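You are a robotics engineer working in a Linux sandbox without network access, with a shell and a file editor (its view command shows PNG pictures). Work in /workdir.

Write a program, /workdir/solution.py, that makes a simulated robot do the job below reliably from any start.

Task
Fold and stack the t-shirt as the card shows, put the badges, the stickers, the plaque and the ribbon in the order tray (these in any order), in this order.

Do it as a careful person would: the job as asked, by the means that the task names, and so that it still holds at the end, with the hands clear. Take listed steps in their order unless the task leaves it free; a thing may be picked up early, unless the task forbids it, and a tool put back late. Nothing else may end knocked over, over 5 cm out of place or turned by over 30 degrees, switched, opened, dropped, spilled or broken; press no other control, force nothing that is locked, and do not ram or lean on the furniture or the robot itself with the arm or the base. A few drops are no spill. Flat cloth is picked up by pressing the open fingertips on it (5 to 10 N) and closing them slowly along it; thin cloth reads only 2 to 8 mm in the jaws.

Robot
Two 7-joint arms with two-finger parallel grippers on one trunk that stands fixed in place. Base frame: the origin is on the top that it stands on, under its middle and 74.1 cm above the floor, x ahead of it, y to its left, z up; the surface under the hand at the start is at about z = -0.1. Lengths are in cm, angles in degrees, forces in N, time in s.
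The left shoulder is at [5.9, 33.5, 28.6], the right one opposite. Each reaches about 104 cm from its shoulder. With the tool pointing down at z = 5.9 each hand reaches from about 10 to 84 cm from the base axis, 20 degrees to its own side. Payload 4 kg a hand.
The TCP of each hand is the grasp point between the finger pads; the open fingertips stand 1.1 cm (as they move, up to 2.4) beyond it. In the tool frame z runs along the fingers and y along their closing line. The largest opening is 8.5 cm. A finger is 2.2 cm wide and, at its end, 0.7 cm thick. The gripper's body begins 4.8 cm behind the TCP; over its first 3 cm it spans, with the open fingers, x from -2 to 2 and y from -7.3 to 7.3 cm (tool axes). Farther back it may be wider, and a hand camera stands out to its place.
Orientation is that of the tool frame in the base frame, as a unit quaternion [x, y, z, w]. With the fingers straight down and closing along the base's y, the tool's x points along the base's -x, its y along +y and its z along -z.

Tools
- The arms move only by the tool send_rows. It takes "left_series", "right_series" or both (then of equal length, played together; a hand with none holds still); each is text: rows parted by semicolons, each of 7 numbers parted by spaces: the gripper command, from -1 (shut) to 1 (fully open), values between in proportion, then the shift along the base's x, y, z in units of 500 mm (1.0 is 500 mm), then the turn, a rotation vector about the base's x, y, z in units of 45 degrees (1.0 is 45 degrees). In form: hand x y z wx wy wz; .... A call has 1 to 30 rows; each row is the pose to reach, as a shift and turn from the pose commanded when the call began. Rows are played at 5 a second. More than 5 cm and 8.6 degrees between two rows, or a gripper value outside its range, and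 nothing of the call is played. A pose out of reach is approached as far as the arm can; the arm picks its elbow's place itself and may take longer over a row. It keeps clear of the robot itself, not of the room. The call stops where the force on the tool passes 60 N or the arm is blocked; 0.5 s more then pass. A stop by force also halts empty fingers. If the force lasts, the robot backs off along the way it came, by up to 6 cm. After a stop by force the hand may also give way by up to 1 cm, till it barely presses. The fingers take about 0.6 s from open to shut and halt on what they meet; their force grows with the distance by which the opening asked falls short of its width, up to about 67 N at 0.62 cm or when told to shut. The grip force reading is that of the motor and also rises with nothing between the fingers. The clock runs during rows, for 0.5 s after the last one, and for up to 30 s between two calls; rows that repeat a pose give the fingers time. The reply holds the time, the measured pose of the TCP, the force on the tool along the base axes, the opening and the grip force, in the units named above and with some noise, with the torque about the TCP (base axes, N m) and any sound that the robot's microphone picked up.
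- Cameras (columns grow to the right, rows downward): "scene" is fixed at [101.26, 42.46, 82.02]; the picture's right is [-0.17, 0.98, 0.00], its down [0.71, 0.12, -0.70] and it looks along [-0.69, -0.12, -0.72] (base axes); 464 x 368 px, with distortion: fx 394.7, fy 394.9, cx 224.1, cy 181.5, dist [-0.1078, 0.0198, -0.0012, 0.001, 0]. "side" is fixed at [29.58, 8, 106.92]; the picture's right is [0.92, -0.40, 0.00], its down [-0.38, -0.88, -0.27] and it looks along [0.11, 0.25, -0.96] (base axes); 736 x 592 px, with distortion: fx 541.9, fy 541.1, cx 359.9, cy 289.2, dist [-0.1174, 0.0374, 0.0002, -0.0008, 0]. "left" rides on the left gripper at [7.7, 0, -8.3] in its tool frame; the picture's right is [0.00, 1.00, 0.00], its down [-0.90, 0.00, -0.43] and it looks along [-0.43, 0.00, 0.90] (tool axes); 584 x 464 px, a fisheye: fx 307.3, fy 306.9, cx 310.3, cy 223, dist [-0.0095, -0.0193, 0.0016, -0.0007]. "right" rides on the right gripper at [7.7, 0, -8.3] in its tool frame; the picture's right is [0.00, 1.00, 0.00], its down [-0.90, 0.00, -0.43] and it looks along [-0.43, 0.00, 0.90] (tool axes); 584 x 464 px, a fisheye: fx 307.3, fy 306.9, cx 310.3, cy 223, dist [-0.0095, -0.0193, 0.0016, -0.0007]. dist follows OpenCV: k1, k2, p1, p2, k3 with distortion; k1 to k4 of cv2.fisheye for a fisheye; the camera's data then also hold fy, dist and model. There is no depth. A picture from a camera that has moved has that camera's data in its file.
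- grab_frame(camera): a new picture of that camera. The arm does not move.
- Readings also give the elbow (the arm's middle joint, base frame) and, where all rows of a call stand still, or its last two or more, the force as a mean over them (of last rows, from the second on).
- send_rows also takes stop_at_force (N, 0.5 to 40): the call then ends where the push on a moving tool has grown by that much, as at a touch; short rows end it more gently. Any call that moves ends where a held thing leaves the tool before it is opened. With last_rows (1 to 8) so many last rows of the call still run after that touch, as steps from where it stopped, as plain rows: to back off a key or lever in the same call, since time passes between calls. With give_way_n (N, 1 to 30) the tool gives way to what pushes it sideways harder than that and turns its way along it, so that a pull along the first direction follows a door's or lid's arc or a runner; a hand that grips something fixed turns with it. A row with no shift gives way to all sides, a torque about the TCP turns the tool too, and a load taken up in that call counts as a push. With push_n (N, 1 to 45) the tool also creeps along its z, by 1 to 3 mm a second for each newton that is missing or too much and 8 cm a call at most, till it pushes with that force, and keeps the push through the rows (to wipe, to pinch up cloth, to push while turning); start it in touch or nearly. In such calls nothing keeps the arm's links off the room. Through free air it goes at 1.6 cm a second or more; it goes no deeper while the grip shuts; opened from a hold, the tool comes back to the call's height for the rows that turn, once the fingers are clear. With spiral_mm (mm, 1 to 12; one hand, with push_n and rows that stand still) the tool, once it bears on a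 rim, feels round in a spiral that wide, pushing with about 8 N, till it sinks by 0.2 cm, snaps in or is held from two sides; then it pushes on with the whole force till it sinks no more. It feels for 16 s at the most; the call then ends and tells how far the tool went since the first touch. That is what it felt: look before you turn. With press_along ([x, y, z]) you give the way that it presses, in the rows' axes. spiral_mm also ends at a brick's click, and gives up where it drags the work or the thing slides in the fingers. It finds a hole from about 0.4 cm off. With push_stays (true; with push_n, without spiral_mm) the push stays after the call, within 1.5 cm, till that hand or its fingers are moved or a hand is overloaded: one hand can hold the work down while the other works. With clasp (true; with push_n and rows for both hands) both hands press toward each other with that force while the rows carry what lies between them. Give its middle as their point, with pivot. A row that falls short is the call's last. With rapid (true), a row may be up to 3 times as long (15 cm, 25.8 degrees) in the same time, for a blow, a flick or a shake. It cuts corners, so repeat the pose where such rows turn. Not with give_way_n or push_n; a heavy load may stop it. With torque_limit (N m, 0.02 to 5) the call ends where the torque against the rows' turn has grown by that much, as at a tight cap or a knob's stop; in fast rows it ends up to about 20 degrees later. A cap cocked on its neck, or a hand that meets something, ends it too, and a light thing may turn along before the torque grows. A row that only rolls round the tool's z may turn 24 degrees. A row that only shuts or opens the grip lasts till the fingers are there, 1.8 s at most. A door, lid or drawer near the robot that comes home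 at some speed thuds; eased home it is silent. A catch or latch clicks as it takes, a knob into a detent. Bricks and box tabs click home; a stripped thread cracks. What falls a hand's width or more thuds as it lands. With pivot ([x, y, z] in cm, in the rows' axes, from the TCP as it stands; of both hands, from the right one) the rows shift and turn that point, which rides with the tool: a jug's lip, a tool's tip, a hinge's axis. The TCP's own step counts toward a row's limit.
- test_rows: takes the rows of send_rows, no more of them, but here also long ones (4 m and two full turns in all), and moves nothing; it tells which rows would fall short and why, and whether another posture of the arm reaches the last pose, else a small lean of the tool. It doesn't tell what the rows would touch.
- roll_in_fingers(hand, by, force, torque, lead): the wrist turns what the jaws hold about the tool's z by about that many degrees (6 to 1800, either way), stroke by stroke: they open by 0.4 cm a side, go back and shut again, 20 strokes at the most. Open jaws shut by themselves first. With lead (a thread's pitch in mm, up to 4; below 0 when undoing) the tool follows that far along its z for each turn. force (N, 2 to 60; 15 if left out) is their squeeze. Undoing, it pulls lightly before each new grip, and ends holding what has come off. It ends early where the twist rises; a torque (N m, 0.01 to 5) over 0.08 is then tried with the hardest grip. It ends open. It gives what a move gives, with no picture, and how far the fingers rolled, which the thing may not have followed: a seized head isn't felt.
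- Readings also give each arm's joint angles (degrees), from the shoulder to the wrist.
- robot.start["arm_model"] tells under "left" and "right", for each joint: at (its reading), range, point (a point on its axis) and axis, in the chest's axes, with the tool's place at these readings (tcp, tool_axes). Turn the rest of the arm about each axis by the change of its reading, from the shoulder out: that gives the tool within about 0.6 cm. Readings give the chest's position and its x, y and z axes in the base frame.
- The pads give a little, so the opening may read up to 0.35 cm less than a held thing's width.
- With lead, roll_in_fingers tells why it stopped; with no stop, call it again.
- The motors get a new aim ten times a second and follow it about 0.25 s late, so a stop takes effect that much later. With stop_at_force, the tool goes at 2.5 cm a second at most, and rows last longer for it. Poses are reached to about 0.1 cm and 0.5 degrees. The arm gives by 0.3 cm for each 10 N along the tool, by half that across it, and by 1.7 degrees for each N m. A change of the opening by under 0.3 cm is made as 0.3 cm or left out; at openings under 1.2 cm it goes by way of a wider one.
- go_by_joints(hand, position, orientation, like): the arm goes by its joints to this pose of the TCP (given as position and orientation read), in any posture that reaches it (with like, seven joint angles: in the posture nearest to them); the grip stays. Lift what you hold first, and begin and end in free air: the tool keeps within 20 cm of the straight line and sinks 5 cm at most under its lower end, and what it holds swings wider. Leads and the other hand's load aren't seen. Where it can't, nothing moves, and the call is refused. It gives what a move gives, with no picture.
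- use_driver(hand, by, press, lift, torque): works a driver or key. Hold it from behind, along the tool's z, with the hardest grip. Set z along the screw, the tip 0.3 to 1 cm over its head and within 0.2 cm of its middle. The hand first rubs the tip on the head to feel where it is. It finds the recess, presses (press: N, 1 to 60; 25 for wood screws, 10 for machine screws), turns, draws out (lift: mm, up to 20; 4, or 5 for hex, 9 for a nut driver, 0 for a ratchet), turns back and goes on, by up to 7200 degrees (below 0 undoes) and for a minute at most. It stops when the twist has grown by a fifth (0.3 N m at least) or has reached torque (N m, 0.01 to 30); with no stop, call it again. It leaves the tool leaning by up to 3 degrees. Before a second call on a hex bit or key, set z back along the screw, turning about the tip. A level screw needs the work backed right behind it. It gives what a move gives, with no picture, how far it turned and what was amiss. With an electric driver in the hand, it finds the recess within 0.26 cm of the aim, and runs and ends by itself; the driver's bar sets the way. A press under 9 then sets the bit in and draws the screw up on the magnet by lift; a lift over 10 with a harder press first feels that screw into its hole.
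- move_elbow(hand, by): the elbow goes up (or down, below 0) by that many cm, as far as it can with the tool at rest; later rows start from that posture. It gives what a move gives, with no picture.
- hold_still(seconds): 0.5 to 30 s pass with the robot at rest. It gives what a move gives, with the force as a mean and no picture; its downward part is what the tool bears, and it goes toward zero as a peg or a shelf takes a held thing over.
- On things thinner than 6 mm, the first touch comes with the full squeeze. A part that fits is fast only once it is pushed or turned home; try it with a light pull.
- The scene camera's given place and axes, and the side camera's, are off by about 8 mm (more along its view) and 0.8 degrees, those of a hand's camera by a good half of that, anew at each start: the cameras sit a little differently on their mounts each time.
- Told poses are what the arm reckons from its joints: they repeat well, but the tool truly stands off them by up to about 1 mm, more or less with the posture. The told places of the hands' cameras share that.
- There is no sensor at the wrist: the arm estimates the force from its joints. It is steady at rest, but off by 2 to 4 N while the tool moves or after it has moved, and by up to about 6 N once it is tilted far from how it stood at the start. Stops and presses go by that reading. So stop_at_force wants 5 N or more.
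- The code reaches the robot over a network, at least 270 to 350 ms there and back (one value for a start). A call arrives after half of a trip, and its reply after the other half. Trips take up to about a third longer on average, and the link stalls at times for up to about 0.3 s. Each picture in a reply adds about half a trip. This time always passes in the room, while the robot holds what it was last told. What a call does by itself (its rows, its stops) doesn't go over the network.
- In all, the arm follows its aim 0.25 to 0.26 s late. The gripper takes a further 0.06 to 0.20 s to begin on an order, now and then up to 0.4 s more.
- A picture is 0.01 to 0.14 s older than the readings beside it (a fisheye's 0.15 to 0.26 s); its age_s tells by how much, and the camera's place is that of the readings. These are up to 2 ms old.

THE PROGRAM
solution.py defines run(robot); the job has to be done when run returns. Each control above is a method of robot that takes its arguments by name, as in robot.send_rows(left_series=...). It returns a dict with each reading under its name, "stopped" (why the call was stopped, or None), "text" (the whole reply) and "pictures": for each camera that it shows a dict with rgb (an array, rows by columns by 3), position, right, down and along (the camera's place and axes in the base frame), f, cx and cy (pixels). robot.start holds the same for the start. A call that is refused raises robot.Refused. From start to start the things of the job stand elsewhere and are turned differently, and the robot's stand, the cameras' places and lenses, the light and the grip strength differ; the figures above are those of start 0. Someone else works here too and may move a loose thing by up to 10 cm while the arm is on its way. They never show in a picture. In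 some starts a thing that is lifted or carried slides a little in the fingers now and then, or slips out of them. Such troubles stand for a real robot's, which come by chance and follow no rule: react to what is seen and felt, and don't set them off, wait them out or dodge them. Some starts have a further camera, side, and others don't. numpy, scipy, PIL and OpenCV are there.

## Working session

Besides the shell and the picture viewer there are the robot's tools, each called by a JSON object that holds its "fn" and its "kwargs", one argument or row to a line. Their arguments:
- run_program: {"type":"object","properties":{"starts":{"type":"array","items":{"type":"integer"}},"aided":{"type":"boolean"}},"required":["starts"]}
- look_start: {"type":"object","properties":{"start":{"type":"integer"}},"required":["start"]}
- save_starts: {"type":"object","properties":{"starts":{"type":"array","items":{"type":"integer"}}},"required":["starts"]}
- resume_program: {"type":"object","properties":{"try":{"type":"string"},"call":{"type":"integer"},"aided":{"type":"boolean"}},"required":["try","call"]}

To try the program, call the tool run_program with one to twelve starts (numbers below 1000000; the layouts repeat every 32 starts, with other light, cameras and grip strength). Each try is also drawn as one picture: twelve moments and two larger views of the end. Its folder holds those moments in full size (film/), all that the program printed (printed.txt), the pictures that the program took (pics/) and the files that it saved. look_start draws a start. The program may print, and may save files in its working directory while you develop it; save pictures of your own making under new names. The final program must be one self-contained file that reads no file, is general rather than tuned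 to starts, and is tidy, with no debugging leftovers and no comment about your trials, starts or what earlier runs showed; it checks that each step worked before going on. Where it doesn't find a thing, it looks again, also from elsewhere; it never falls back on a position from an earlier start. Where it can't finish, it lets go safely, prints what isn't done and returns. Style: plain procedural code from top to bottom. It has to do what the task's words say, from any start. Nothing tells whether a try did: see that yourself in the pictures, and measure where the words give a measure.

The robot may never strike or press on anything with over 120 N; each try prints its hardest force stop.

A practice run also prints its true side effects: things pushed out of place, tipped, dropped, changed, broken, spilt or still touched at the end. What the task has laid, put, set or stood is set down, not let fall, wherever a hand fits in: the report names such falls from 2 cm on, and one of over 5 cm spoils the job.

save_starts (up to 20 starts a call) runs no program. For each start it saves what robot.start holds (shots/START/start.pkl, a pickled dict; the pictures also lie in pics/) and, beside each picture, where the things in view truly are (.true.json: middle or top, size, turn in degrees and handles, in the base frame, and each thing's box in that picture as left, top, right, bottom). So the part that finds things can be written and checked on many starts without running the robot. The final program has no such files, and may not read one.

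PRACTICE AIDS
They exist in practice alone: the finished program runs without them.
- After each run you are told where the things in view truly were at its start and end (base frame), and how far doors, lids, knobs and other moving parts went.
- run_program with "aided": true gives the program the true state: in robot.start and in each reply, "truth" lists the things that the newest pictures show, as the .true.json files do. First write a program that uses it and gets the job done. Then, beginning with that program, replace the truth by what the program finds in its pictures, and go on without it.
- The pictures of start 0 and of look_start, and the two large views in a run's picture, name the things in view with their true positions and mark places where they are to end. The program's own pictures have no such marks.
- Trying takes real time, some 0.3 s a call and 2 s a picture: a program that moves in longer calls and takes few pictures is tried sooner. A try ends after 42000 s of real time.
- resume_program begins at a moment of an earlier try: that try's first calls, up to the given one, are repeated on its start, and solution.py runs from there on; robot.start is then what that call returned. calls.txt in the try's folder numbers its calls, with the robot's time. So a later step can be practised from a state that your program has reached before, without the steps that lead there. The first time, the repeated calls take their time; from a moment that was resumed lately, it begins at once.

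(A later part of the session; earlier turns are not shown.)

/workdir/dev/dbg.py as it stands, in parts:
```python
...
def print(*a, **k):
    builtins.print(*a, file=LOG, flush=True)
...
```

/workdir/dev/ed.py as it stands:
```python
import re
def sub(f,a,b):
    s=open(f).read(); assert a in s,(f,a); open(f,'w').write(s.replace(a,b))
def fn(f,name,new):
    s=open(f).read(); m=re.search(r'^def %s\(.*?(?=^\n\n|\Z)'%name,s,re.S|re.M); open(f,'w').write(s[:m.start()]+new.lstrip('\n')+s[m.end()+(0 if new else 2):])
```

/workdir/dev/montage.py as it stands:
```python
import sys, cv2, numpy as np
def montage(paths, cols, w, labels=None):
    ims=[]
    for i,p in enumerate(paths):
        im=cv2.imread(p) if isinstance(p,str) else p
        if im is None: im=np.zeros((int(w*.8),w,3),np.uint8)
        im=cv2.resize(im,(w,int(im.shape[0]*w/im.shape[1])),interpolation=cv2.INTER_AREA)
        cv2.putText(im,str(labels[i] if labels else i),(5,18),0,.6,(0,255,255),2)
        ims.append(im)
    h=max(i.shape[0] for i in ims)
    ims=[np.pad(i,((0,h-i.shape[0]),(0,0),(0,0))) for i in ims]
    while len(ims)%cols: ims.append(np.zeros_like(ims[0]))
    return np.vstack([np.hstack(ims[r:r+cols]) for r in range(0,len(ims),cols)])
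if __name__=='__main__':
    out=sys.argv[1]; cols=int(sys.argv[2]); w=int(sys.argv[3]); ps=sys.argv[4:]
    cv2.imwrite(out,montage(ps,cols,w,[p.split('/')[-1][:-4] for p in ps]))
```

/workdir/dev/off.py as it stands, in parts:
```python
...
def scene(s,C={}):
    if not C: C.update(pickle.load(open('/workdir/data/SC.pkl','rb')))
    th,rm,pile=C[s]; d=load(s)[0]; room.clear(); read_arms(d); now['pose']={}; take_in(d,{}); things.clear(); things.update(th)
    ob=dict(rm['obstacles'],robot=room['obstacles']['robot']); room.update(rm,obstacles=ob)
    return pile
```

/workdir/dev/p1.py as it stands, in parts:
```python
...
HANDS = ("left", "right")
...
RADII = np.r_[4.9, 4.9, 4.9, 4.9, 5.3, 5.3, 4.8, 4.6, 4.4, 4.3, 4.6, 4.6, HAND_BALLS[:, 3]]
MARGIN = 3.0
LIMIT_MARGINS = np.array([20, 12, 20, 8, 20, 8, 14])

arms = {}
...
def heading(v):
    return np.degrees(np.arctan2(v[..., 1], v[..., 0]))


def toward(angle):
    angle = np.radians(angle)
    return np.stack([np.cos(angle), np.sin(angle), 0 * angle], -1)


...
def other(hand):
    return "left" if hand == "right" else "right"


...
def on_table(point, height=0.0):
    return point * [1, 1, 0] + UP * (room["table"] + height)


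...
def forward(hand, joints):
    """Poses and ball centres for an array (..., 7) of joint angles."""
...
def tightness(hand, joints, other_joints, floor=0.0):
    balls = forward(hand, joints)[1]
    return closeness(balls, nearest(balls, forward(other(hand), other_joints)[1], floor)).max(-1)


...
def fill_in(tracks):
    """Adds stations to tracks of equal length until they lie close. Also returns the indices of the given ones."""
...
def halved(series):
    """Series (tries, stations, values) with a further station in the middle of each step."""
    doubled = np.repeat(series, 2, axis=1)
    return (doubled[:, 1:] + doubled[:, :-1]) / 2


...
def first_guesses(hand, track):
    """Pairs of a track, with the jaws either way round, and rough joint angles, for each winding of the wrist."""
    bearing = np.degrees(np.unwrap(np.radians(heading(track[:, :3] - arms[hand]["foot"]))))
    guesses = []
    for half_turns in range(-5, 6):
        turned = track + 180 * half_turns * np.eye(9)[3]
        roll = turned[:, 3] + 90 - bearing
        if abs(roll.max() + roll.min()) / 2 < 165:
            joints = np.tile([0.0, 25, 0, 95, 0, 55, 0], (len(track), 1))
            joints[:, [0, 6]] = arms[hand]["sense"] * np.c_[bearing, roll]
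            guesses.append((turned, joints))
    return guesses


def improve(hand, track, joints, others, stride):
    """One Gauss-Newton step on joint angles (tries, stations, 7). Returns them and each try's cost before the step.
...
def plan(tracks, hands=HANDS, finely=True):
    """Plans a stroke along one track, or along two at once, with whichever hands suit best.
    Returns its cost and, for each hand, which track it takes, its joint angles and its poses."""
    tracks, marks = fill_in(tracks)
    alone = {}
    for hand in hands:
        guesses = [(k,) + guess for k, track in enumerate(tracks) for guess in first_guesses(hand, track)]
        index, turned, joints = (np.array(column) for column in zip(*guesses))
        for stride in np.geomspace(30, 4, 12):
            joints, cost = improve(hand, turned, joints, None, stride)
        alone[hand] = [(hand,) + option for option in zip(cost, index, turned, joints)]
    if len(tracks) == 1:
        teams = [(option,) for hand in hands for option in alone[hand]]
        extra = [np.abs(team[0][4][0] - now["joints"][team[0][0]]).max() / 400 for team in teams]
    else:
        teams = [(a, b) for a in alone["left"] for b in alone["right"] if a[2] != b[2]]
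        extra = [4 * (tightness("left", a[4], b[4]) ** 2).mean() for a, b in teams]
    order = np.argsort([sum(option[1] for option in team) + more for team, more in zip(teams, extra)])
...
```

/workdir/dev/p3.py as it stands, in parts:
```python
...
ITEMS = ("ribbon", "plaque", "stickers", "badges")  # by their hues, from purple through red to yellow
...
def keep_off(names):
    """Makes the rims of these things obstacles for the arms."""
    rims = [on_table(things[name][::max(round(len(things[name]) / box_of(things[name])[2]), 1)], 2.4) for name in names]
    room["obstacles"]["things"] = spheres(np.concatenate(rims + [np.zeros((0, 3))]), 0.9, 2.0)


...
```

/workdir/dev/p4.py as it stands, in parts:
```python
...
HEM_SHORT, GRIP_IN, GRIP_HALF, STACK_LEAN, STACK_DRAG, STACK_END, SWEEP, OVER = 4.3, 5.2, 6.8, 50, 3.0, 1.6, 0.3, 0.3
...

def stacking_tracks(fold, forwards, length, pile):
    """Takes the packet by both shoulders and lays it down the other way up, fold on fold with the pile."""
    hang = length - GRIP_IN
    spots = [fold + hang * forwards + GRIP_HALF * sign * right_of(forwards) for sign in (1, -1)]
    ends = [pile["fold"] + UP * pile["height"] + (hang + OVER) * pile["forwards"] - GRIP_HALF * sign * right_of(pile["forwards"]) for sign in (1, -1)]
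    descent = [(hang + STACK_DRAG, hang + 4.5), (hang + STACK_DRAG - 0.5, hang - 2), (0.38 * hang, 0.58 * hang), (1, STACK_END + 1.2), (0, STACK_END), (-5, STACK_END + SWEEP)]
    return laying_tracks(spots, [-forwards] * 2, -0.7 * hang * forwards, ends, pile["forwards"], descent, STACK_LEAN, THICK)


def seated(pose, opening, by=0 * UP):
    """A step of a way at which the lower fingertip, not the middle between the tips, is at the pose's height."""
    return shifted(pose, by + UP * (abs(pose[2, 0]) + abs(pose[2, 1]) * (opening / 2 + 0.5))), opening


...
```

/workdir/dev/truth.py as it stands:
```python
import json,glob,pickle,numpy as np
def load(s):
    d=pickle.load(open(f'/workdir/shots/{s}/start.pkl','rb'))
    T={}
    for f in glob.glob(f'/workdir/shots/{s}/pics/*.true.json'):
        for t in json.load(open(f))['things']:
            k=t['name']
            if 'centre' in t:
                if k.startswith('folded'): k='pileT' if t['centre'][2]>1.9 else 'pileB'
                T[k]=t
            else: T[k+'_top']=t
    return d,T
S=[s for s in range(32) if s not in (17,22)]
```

View /workdir/dev/a.png

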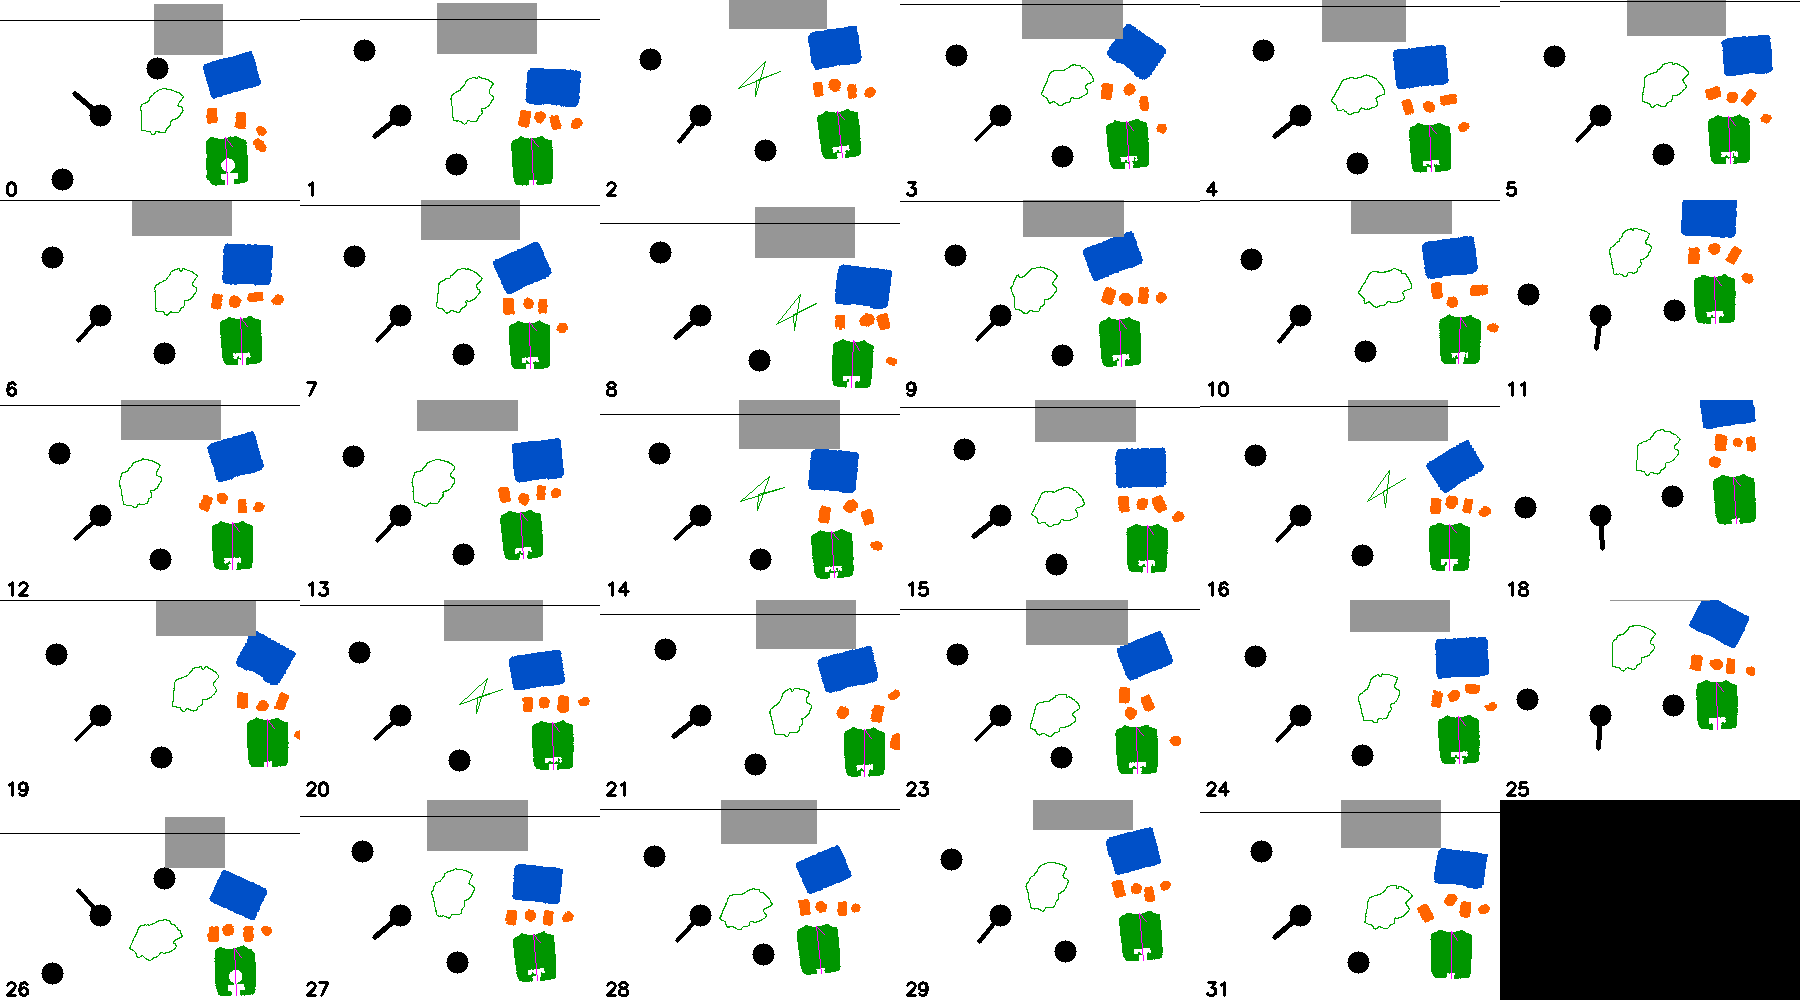

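View /workdir/start0/pics/000_side.png

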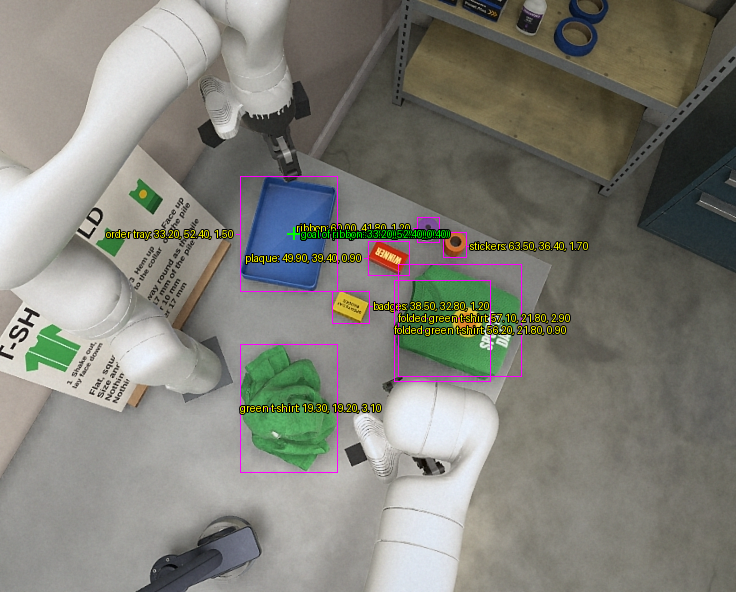

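```bash
cd /workdir/dev && cat > t37.py <<'E'
exec(open('off.py').read())
rng=np.random.default_rng(0)
def rand_plan(tracks,N=40):
    tracks,marks=fill_in(tracks); res=[]
    for perm in ((0,1),(1,0)):
        T={};J={}
        for h,k in zip(HANDS,perm):
            g=first_guesses(h,tracks[k]); pick=[g[i] for i in rng.integers(len(g),size=N)]
            T[h]=np.array([p[0] for p in pick]); J[h]=np.array([p[1] for p in pick])
            sw=rng.uniform(-1,1,N)[:,None,None]
            J[h]=J[h]+sw*np.array([60,0,-90,0,0,0,0])+np.abs(sw)*np.array([0,45,0,0,0,0,0])+rng.normal(size=(N,1,7))*[10,10,10,10,50,20,30]
        for st in np.geomspace(30,.5,45):
            C={}
            for h in HANDS: J[h],C[h]=improve(h,T[h],J[h],forward(other(h),J[other(h)])[1] if st<20 else None,st)
        c=np.maximum(C['left'],C['right']); 
        for i in np.argsort(c)[:3]: res.append((c[i],perm,{h:J[h][i] for h in HANDS}))
    return sorted(res,key=lambda r:r[0])
for s in map(int,sys.argv[1:]):
    pile=scene(s); print(s,pile['fold'],heading(pile['forwards']))
    for STACK_DRAG in (3,0,-3):
        tr=stacking_tracks(on_table(np.array([40.,0,0])),toward(-90.),22,pile)
        tr=[t[-7:] for t in tr]
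        r=rand_plan(tr); print('  drag',STACK_DRAG,'plan %.1f'%plan(tr)['cost'],'rand',np.array([x[0] for x in r]))
        for h in HANDS: J=r[0][2]; print('     ',h,J[h][0].round(),J[h][-2].round(),'tight',tightness(h,J[h],J[other(h)]),'tilt',np.degrees(np.arccos(-forward(h,J[h])[0][:,2,2])).round())
E
export OMP_NUM_THREADS=1 OPENBLAS_NUM_THREADS=1; python3 t37.py 11 18 > /tmp/o1 2>&1 & python3 t37.py 25 > /tmp/o2 2>&1; wait; cat /tmp/o1 /tmp/o2
```

```text
11 [  2.2 -52.   -0.1] 7.696053981781006
  drag 3 plan 751.9 rand [ 1.7  1.9  2.1 14.5 17.3 17.8]
      left [ 98.  59. -35.  35.  62.  77. -17.] [ 50.  82. -65.  33.  28.  67.   5.] tight [0.1 0.2 0.1 0.  0.  0.  0. ] tilt [36. 35. 35. 41. 41. 39. 36.]
      right [-80.  -5.  10. 119.  10.  65.   0.] [-26.  49.  -2. 102.  25.  72. -74.] tight [0. 0. 0. 0. 0. 0. 0.] tilt [ 9. 14. 23. 43. 49. 45. 39.]
  drag 0 plan 1884.6 rand [ 3.2  3.3  4.4 10.8 13.3 14. ]
      left [100.  66. -52.  33.  93.  89.  -8.] [ 49.  88. -88.  33.  54.  72.  -2.] tight [0.2 0.3 0.1 0.  0.  0.  0. ] tilt [47. 52. 35. 41. 41. 38. 33.]
      right [-53.  -8.  29. 120.  13.  66.  -9.] [-15.  49.  15. 103.  15.  67. -63.] tight [0. 0. 0. 0. 0. 0. 0.] tilt [ 8. 15. 25. 44. 48. 45. 36.]
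  drag -3 plan 7.5 rand [ 7.4  7.4  7.4 10.4 12.6 15.2]
      left [ 61.  93. -40.  22. -65.  87.   6.] [ 60.  74. -10.  33. -31.  69.  24.] tight [0.3 0.2 0.  0.  0.  0.  0. ] tilt [105.  77.  37.  41.  41.  38.  36.]
      right [-43.  -5.  46. 117.   1.  70.   9.] [ -3.  53.  33. 103.   3.  67. -49.] tight [0. 0. 0. 0. 0. 0. 0.] tilt [ 4.  8. 24. 45. 49. 46. 40.]
18 [ -8.3 -61.1  -0.4] 0.0
  drag 3 plan 1946.4 rand [  4.6   5.    5.5 187.6 222.8 222.9]
      left [ 98.  60. -31.  39.  55.  49. -46.] [ 62.  84. -62.  31.  32.  47.   4.] tight [0.  0.  0.1 0.1 0.  0.  0. ] tilt [45. 39. 39. 47. 47. 44. 50.]
      right [-51. -13.  49. 132.  43.  31. -15.] [-26.  49.  30. 109.  19.  51. -53.] tight [0.  0.  0.  0.1 0.  0.  0. ] tilt [33. 33. 35. 42. 45. 43. 36.]
  drag 0 plan 2835.8 rand [  3.9   4.2   4.2  40.6 106.8 192.7]
      left [99. 56. -2. 38.  6. 44. -6.] [ 69.  77. -24.  31. -13.  46.  19.] tight [0.1 0.1 0.1 0.  0.  0.  0. ] tilt [41. 37. 56. 45. 44. 42. 47.]
      right [-79.  16.  17. 100.  19.  72. -10.] [-40.  49.  13. 102.  27.  63. -57.] tight [0.1 0.1 0.  0.  0.  0.  0. ] tilt [24. 33. 31. 45. 48. 45. 37.]
  drag -3 plan 1264.9 rand [  3.9   4.3   4.3 177.4 210.6 216.5]
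      left [100.  55.   4.  42.   1.  41.   5.] [ 69.  77. -20.  31. -21.  46.  24.] tight [0.1 0.1 0.1 0.  0.  0.  0. ] tilt [42. 36. 56. 47. 46. 44. 49.]
      right [-68.  20.  27.  98.  15.  76.  -9.] [-34.  51.  23. 102.  20.  61. -50.] tight [0.1 0.1 0.  0.  0.  0.  0. ] tilt [26. 36. 32. 45. 48. 46. 37.]
25 [ -3.9 -53.1  -0.5] 3.2704849243164062
  drag 3 plan 1070.3 rand [ 1.8  6.2  9.  10.2 23.3 24.5]
      left [100.  54.  -6.  34.  13.  65. -14.] [ 60.  76. -28.  32. -10.  63.  18.] tight [0.  0.1 0.2 0.  0.  0.  0. ] tilt [27. 23. 51. 42. 41. 38. 36.]
      right [-82.   4.  18. 112.  13.  70.   3.] [-29.  48.   7. 109.  24.  64. -68.] tight [0.  0.1 0.  0.  0.  0.  0. ] tilt [15. 23. 27. 44. 49. 46. 40.]
  drag 0 plan 718.3 rand [ 2.3  6.   6.  12.6 14.1 49.6]
      left [ 98.  56. -25.  37.  45.  69. -33.] [ 56.  80. -54.  32.  18.  63.   8.] tight [0.1 0.1 0.2 0.  0.  0.  0. ] tilt [32. 26. 51. 42. 41. 38. 36.]
      right [-85.  -3.  11. 118.  13.  63.  -1.] [-34.  47.   0. 109.  28.  66. -72.] tight [0. 0. 0. 0. 0. 0. 0.] tilt [11. 16. 25. 43. 49. 45. 38.]
  drag -3 plan 1610.4 rand [ 2.4  5.   9.1 11.3 21.5 22. ]
      left [ 98.  58. -29.  33.  53.  75. -12.] [ 56.  81. -57.  32.  22.  63.   7.] tight [0.1 0.3 0.2 0.  0.  0.  0. ] tilt [33. 34. 51. 43. 41. 38. 36.]
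      right [-85.  -5.  18. 118.   1.  63.  16.] [-28.  45.  11. 111.  21.  60. -63.] tight [0. 0. 0. 0. 0. 0. 0.] tilt [ 3.  4. 12. 34. 43. 42. 34.]
```

```bash
cd /workdir/dev && cat > t37.py <<'E'
exec(open('off.py').read())
rng=np.random.default_rng(0)
def rand_plan(tracks,N=120):
    # grow from one hard station outward so that no arm tunnels through the other
    tracks,marks=fill_in(tracks); tracks=halved(tracks); res=[]
    for perm in ((0,1),(1,0)):
        T={};J={}
        for h,k in zip(HANDS,perm):
            g=first_guesses(h,tracks[k]); pick=[g[i] for i in rng.integers(len(g),size=N)]
            T[h]=np.array([p[0] for p in pick]); J[h]=np.array([p[1] for p in pick])
            sw=rng.uniform(-1,1,N)[:,None,None]
            J[h]=(J[h]+sw*np.array([60,0,-90,0,0,0,0])+np.abs(sw)*np.array([0,45,0,0,0,0,0])+rng.normal(size=(N,1,7))*[10,10,10,10,50,20,30])[:,[1,1]]
        for st in np.geomspace(30,2,25):
            C={}
            for h in HANDS: J[h],C[h]=improve(h,T[h][:,[1,2]],J[h],forward(other(h),J[other(h)])[1] if st<20 else None,st)
        k=np.argsort(np.maximum(C['left'],C['right']))[:40]; T={h:T[h][k] for h in HANDS}; J={h:J[h][k][:,[0,0,1]] for h in HANDS}
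        for n in range(4,len(tracks[0])+1):
            J={h:np.concatenate([J[h],J[h][:,-1:]],1) for h in HANDS}
            for st in (6,6,6,4,3) if n<len(tracks[0]) else np.geomspace(6,.5,25):
                for h in HANDS: J[h],C[h]=improve(h,T[h][:,:n],J[h],forward(other(h),J[other(h)])[1],st)
        P={h:halved(halved(J[h])) for h in HANDS}
        c=np.maximum(np.maximum(C['left'],C['right']),25*tightness('left',P['left'],P['right']).max(1)**3)
        for i in np.argsort(c)[:3]: res.append((c[i],perm,{h:J[h][i] for h in HANDS}))
    return sorted(res,key=lambda r:r[0])
for s in map(int,sys.argv[1:]):
    pile=scene(s); print(s,pile['fold'],heading(pile['forwards']))
    for STACK_DRAG in (3,0,-3):
        tr=stacking_tracks(on_table(np.array([40.,0,0])),toward(-90.),22,pile)
        tr=[t[-7:] for t in tr]
        r=rand_plan(tr); print('  drag',STACK_DRAG,'rand',np.array([x[0] for x in r]),r[0][1])
        for h in HANDS: J=r[0][2]; print('     ',h,J[h][0].round(),J[h][-3].round(),'tight %.2f'%tightness(h,J[h],J[other(h)]).max(),'tilt',np.degrees(np.arccos(-forward(h,J[h])[0][::2,2,2])).round())
E
export OMP_NUM_THREADS=1 OPENBLAS_NUM_THREADS=1; python3 t37.py 11 18 > /tmp/o1 2>&1 & python3 t37.py 25 > /tmp/o2 2>&1; wait; cat /tmp/o1 /tmp/o2
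```

```text
11 [  2.2 -52.   -0.1] 7.696053981781006
  drag 3 rand [  9.3   9.8   9.9 194.7 194.8 195.1] (1, 0)
      left [ 80.  68.   6.  32. -73.  52.  16.] [ 59.  91.  -3.  26. -86.  56.  22.] tight 0.18 tilt [66. 68. 61. 66. 65. 75. 89.]
      right [-147.   -9.   -1.  125.  -11.   80.   69.] [-107.   47.  -24.  138.  -29.   36.   48.] tight 0.18 tilt [18. 15. 43. 49. 51. 49. 11.]
  drag 0 rand [  9.    9.1   9.2 194.4 194.4 194.4] (1, 0)
      left [ 74.  67. -15.  33. -45.  45.  13.] [ 54.  94. -30.  26. -62.  50.  19.] tight 0.21 tilt [62. 61. 61. 68. 68. 77. 97.]
      right [-151.  -11.   -1.  128.  -14.   82.   77.] [-104.   45.  -24.  138.  -28.   36.   45.] tight 0.21 tilt [23. 25. 44. 48. 49. 46. 19.]
  drag -3 rand [7.4 7.4 7.4 8.8 8.8 8.8] (0, 1)
      left [ 61.  93. -38.  22. -66.  88.   6.] [ 59.  74.  -9.  33. -32.  69.  25.] tight 0.33 tilt [105.  77.  35.  41.  42.  39.  36.]
      right [-88.  -6.  -3. 119.   4.  66.  -1.] [-31.  50.  -9. 101.  29.  75. -80.] tight 0.00 tilt [ 4.  6. 17. 44. 49. 47. 39.]
18 [ -8.3 -61.1  -0.4] 0.0
  drag 3 rand [ 12.4  12.4  12.4 168.2 168.5 168.8] (0, 1)
      left [ 91.  64. -53.  34.  63.  55. -36.] [ 97.  83. -21.  33.  93.  62. -35.] tight 0.28 tilt [41. 38. 40. 50. 53. 62. 56.]
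      right [-104.   11.   11.  101.    1.   65.   24.] [-39.  51.  14. 101.  26.  64. -58.] tight 0.05 tilt [ 4.  8. 19. 45. 49. 47. 39.]
  drag 0 rand [ 12.4  12.4  12.4 168.1 168.4 181.1] (0, 1)
      left [ 92.  64. -49.  34.  67.  58. -37.] [ 97.  83. -21.  34.  93.  61. -35.] tight 0.26 tilt [42. 38. 40. 50. 53. 62. 56.]
      right [-117.   10.   -6.  102.    2.   65.   20.] [-48.  50.   0. 101.  35.  69. -67.] tight 0.05 tilt [ 2.  5. 17. 44. 49. 47. 39.]
  drag -3 rand [  4.5   4.5   4.5 107.7 108.8 131.9] (0, 1)
      left [ 68.  90. -49.  27. -58.  62.  21.] [ 71.  76. -14.  31. -25.  47.  24.] tight 0.18 tilt [98. 82. 57. 46. 45. 43. 48.]
      right [-93.   9.  16. 104.  -2.  65.  20.] [-35.  51.  20. 102.  22.  62. -54.] tight 0.03 tilt [ 2.  5. 18. 44. 48. 46. 38.]
25 [ -3.9 -53.1  -0.5] 3.2704849243164062
  drag 3 rand [ 9.9  9.9  9.9 73.3 73.3 73.3] (1, 0)
      left [ 73.  91. -49.  23. -60.  51.  23.] [ 63.  86. -26.  27. -41.  40.  28.] tight 0.22 tilt [97. 86. 63. 60. 59. 61. 76.]
      right [-139.  -15.   -3.  126.   -2.   68.   51.] [-130.   55.  -12.  138.  -32.   43.   80.] tight 0.15 tilt [ 1.  6. 38. 50. 53. 58. 33.]
  drag 0 rand [ 9.6  9.6  9.8 73.3 73.3 73.3] (1, 0)
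      left [ 68.  89. -57.  29. -52.  45.  22.] [ 61.  89. -36.  26. -36.  40.  24.] tight 0.17 tilt [94. 81. 63. 61. 59. 65. 83.]
      right [-133.  -18.   -2.  128.   -2.   70.   47.] [-123.   51.   -8.  138.  -35.   44.   79.] tight 0.17 tilt [ 2.  8. 38. 50. 52. 55. 24.]
  drag -3 rand [ 9.7  9.7  9.7 72.4 72.5 72.5] (1, 0)
      left [ 73.  72. -30.  29. -36.  44.  13.] [ 61.  89. -34.  26. -40.  40.  24.] tight 0.17 tilt [67. 73. 64. 61. 59. 66. 81.]
      right [-112.  -20.   28.  131.   -7.   72.   64.] [-108.   51.   10.  138.  -44.   54.   92.] tight 0.17 tilt [17. 16. 38. 51. 53. 55. 28.]
```

```bash
cd /workdir/dev && cat > x.py <<'E'
from ed import *
sub('p4.py','''def stacking_tracks(fold, forwards, length, pile):
    """Takes the packet by both shoulders and lays it down the other way up, fold on fold with the pile."""''','''def stacking_tracks(fold, forwards, length, pile, short=0):
    """Takes the packet by both shoulders and lays it on the pile the other way up, with its fold so much short of the pile's."""''')
sub('p4.py','(hang + OVER) * pile["forwards"]','(hang + OVER + short) * pile["forwards"]')
sub('p4.py','''def seated(pose''','''def easiest(choices, finely=True):
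    """Plans the first of several choices (a dict of tracks), and further ones only while the stroke is hard."""
    best = {"effort": np.inf}
    for rank, (choice, tracks) in enumerate(choices.items()):
        drawback = 4 * np.sqrt(rank)
        if drawback + 3 < best["effort"]:
            stroke = plan(tracks, finely=finely)
            best = min(best, dict(stroke, choice=choice, effort=stroke["cost"] + drawback), key=lambda s: s["effort"])
    return best


def seated(pose''')
E
python3 x.py; cat > t38.py <<'E'
exec(open('off.py').read())
for s in map(int,sys.argv[1:]):
    pile=scene(s); keep_off(ITEMS+('tray',)); o=[]
    for STACK_DRAG,short in ((3,0),(1,0),(1,3),(1,6),(1,9),(1,12)):
        tr=stacking_tracks(on_table(np.array([40.,0,0])),toward(-90.),22,pile,short)
        tr=[t[-7:] for t in tr]; st=plan(tr); o.append(st['cost'])
        if st['cost']<4: break
    print(s,np.array(o),*[np.degrees(np.arccos(-st["poses"][h][st["marks"], 2, 2])).round() for h in st["poses"]],st['index'])
E
export OMP_NUM_THREADS=1 OPENBLAS_NUM_THREADS=1; python3 t38.py 0 1 2 3 4 5 6 7 8 9 10 11 12 13 14 > /tmp/o1 2>&1 & python3 t38.py 15 16 18 19 20 21 23 24 25 26 27 28 29 31 > /tmp/o2 2>&1; wait; cat /tmp/o1 /tmp/o2
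```

```text
0 [0.7] [20. 21. 23. 30. 34. 31. 29.] [13.  9. 25. 44. 45. 39. 36.] {'left': 1, 'right': 0}
1 [1.3] [54. 50. 38. 41. 40. 37. 39.] [ 5.  9. 21. 45. 47. 44. 36.] {'left': 0, 'right': 1}
2 [1.3] [51. 48. 39. 41. 41. 38. 40.] [ 5.  9. 22. 45. 47. 46. 36.] {'left': 0, 'right': 1}
3 [1.] [45. 43. 33. 40. 39. 38. 37.] [ 5.  9. 21. 45. 47. 44. 36.] {'left': 0, 'right': 1}
4 [1.] [45. 42. 32. 39. 38. 36. 37.] [ 5.  9. 22. 43. 46. 43. 35.] {'left': 0, 'right': 1}
5 [1.] [44. 42. 33. 39. 39. 37. 37.] [ 5.  9. 21. 45. 47. 44. 36.] {'left': 0, 'right': 1}
6 [1.4] [53. 50. 40. 42. 41. 39. 41.] [ 5.  8. 22. 45. 49. 46. 36.] {'left': 0, 'right': 1}
7 [1.1] [47. 46. 35. 41. 40. 38. 38.] [ 5.  9. 21. 45. 46. 45. 36.] {'left': 0, 'right': 1}
8 [2.5] [69. 65. 51. 48. 47. 44. 49.] [ 6.  9. 22. 46. 49. 46. 36.] {'left': 0, 'right': 1}
9 [0.7] [40. 37. 34. 47. 46. 44. 41.] [ 5.  9. 20. 41. 48. 44. 34.] {'left': 0, 'right': 1}
10 [3.] [65. 62. 53. 55. 55. 51. 54.] [ 6.  7. 22. 45. 48. 45. 35.] {'left': 0, 'right': 1}
11 [751.8 884.1 454.4   4. ] [95. 71. 31. 39. 39. 36. 33.] [ 3.  9. 22. 45. 46. 46. 37.] {'left': 0, 'right': 1}
12 [1.1] [46. 43. 34. 39. 39. 37. 37.] [ 5.  9. 22. 45. 46. 43. 36.] {'left': 0, 'right': 1}
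13 [0.7] [38. 35. 33. 47. 47. 45. 41.] [ 4.  9. 20. 41. 47. 43. 35.] {'left': 0, 'right': 1}
14 [1.3] [52. 50. 37. 40. 39. 36. 38.] [ 5.  8. 21. 45. 48. 44. 36.] {'left': 0, 'right': 1}
15 [1.5] [54. 51. 41. 43. 42. 40. 42.] [ 5.  8. 22. 45. 47. 43. 35.] {'left': 0, 'right': 1}
16 [1.9] [60. 57. 45. 45. 44. 41. 45.] [ 5.  9. 22. 45. 46. 46. 36.] {'left': 0, 'right': 1}
18 [1946.4 7094.5 2118.3 1409.8 1882.  1926.7] [46. 64. 59. 42. 40. 40. 42.] [64. 20. 27. 46. 46. 45. 32.] {'left': 0, 'right': 1}
19 [3.5] [72. 69. 57. 57. 54. 52. 57.] [ 6.  8. 23. 45. 46. 44. 35.] {'left': 0, 'right': 1}
20 [1.9] [61. 58. 46. 46. 45. 42. 46.] [ 5.  8. 22. 45. 46. 45. 35.] {'left': 0, 'right': 1}
21 [3.] [71. 68. 54. 56. 51. 51. 54.] [ 6.  8. 23. 45. 46. 44. 35.] {'left': 0, 'right': 1}
23 [1.3] [52. 49. 39. 41. 40. 38. 40.] [ 5.  8. 21. 45. 49. 46. 36.] {'left': 0, 'right': 1}
24 [2.3] [65. 62. 50. 53. 49. 50. 52.] [ 5.  8. 22. 45. 48. 45. 35.] {'left': 0, 'right': 1}
25 [1070.3 1554.4  387.1  509.8    6.1    3.3] [86. 67. 29. 36. 36. 34. 32.] [ 3.  9. 22. 45. 46. 46. 37.] {'left': 0, 'right': 1}
26 [1.1] [19. 20. 22. 30. 34. 31. 29.] [22. 18. 26. 41. 41. 39. 34.] {'left': 1, 'right': 0}
27 [1.3] [54. 51. 38. 41. 40. 38. 39.] [ 5.  9. 21. 45. 47. 44. 36.] {'left': 0, 'right': 1}
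28 [0.9] [46. 44. 35. 47. 45. 41. 42.] [ 7.  8. 18. 40. 49. 46. 34.] {'left': 0, 'right': 1}
29 [1.4] [52. 50. 39. 41. 40. 38. 40.] [ 5.  8. 21. 45. 48. 46. 36.] {'left': 0, 'right': 1}
31 [2.] [63. 60. 47. 46. 46. 43. 47.] [ 5.  8. 22. 46. 49. 46. 36.] {'left': 0, 'right': 1}
```

```bash
cd /workdir/dev && cat > x.py <<'E'
from ed import *
sub('p1.py','''    bearing = np.degrees(np.unwrap(np.radians(heading(track[:, :3] - arms[hand]["foot"]))))
''','''    reach = (track[:, :3] - arms[hand]["foot"]) * [1, 1, 0]
    far = np.interp(np.linalg.norm(reach, axis=1), [55, 75], [0, 1])
    reach[:, 0] += far * np.maximum(40 - reach[:, 0], 0)  # a long reach passes in front of the other arm
    bearing = np.degrees(np.unwrap(np.radians(heading(reach))))
''')
sub('p1.py','''np.tile([0.0, 25, 0, 95, 0, 55, 0], (len(track), 1))''','''[0, 25, 0, 95, 0, 55, 0] + np.outer(far, [0, 35, 0, -50, 0, 0, 0])''')
sub('p1.py','''        for stride in np.geomspace(30, 4, 12):
            joints, cost = improve(hand, turned, joints, None, stride)''','''        upright = forward(other(hand), np.zeros(7))[1]
        for stride in np.geomspace(S0, 4, 14):
            joints, cost = improve(hand, turned, joints, upright, stride)''')
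sub('p1.py','MARGIN = 3.0\n','MARGIN = 3.0\nS0 = 20\n')
E
python3 x.py; sed -i 's/((3,0),(1,0),(1,3),(1,6),(1,9),(1,12))/((3,0),(0,0),(0,2),(0,4),(0,6),(0,8),(0,10))/' t38.py
export OMP_NUM_THREADS=1 OPENBLAS_NUM_THREADS=1; python3 t38.py 11 18 25 19 21 10; sed -i 's/^S0 = 20/S0 = 12/' p1.py;  python3 t38.py 11 18 25
```

```text
11 [ 490.5  618.8  859.3 1098.5    3.1] [83. 73. 31. 39. 39. 36. 33.] [ 3.  8. 22. 45. 46. 46. 37.] {'left': 0, 'right': 1}
18 [ 732.3  417.2  834.  1237.4    7.3    4.8    5.1] [53. 61. 40. 41. 41. 40. 41.] [ 4.  8. 21. 45. 47. 46. 36.] {'left': 0, 'right': 1}
25 [1241.7  693.3  102.7   96.7  545.4  407.9    3.9] [97. 69. 29. 37. 37. 34. 33.] [ 3.  8. 21. 45. 47. 46. 37.] {'left': 0, 'right': 1}
19 [3.5] [72. 69. 57. 57. 54. 52. 57.] [ 6.  8. 22. 45. 46. 44. 35.] {'left': 0, 'right': 1}
21 [3.] [71. 68. 54. 56. 51. 51. 54.] [ 6.  8. 22. 45. 46. 44. 34.] {'left': 0, 'right': 1}
10 [3.] [66. 63. 52. 55. 55. 51. 54.] [ 5.  8. 22. 45. 48. 45. 35.] {'left': 0, 'right': 1}
11 [44.6 19.8 10.3  5.3  3.1] [84. 65. 29. 39. 39. 36. 33.] [ 2.  7. 20. 45. 46. 45. 36.] {'left': 0, 'right': 1}
18 [13.   6.7  7.6  6.8  6.3  4.8  5. ] [53. 65. 43. 41. 41. 40. 41.] [ 3.  7. 20. 45. 47. 45. 35.] {'left': 0, 'right': 1}
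25 [1731.    87.6   29.6   22.9  614.9    6.1    3.9] [97. 69. 30. 37. 37. 34. 33.] [ 2.  7. 20. 45. 47. 45. 36.] {'left': 0, 'right': 1}
```

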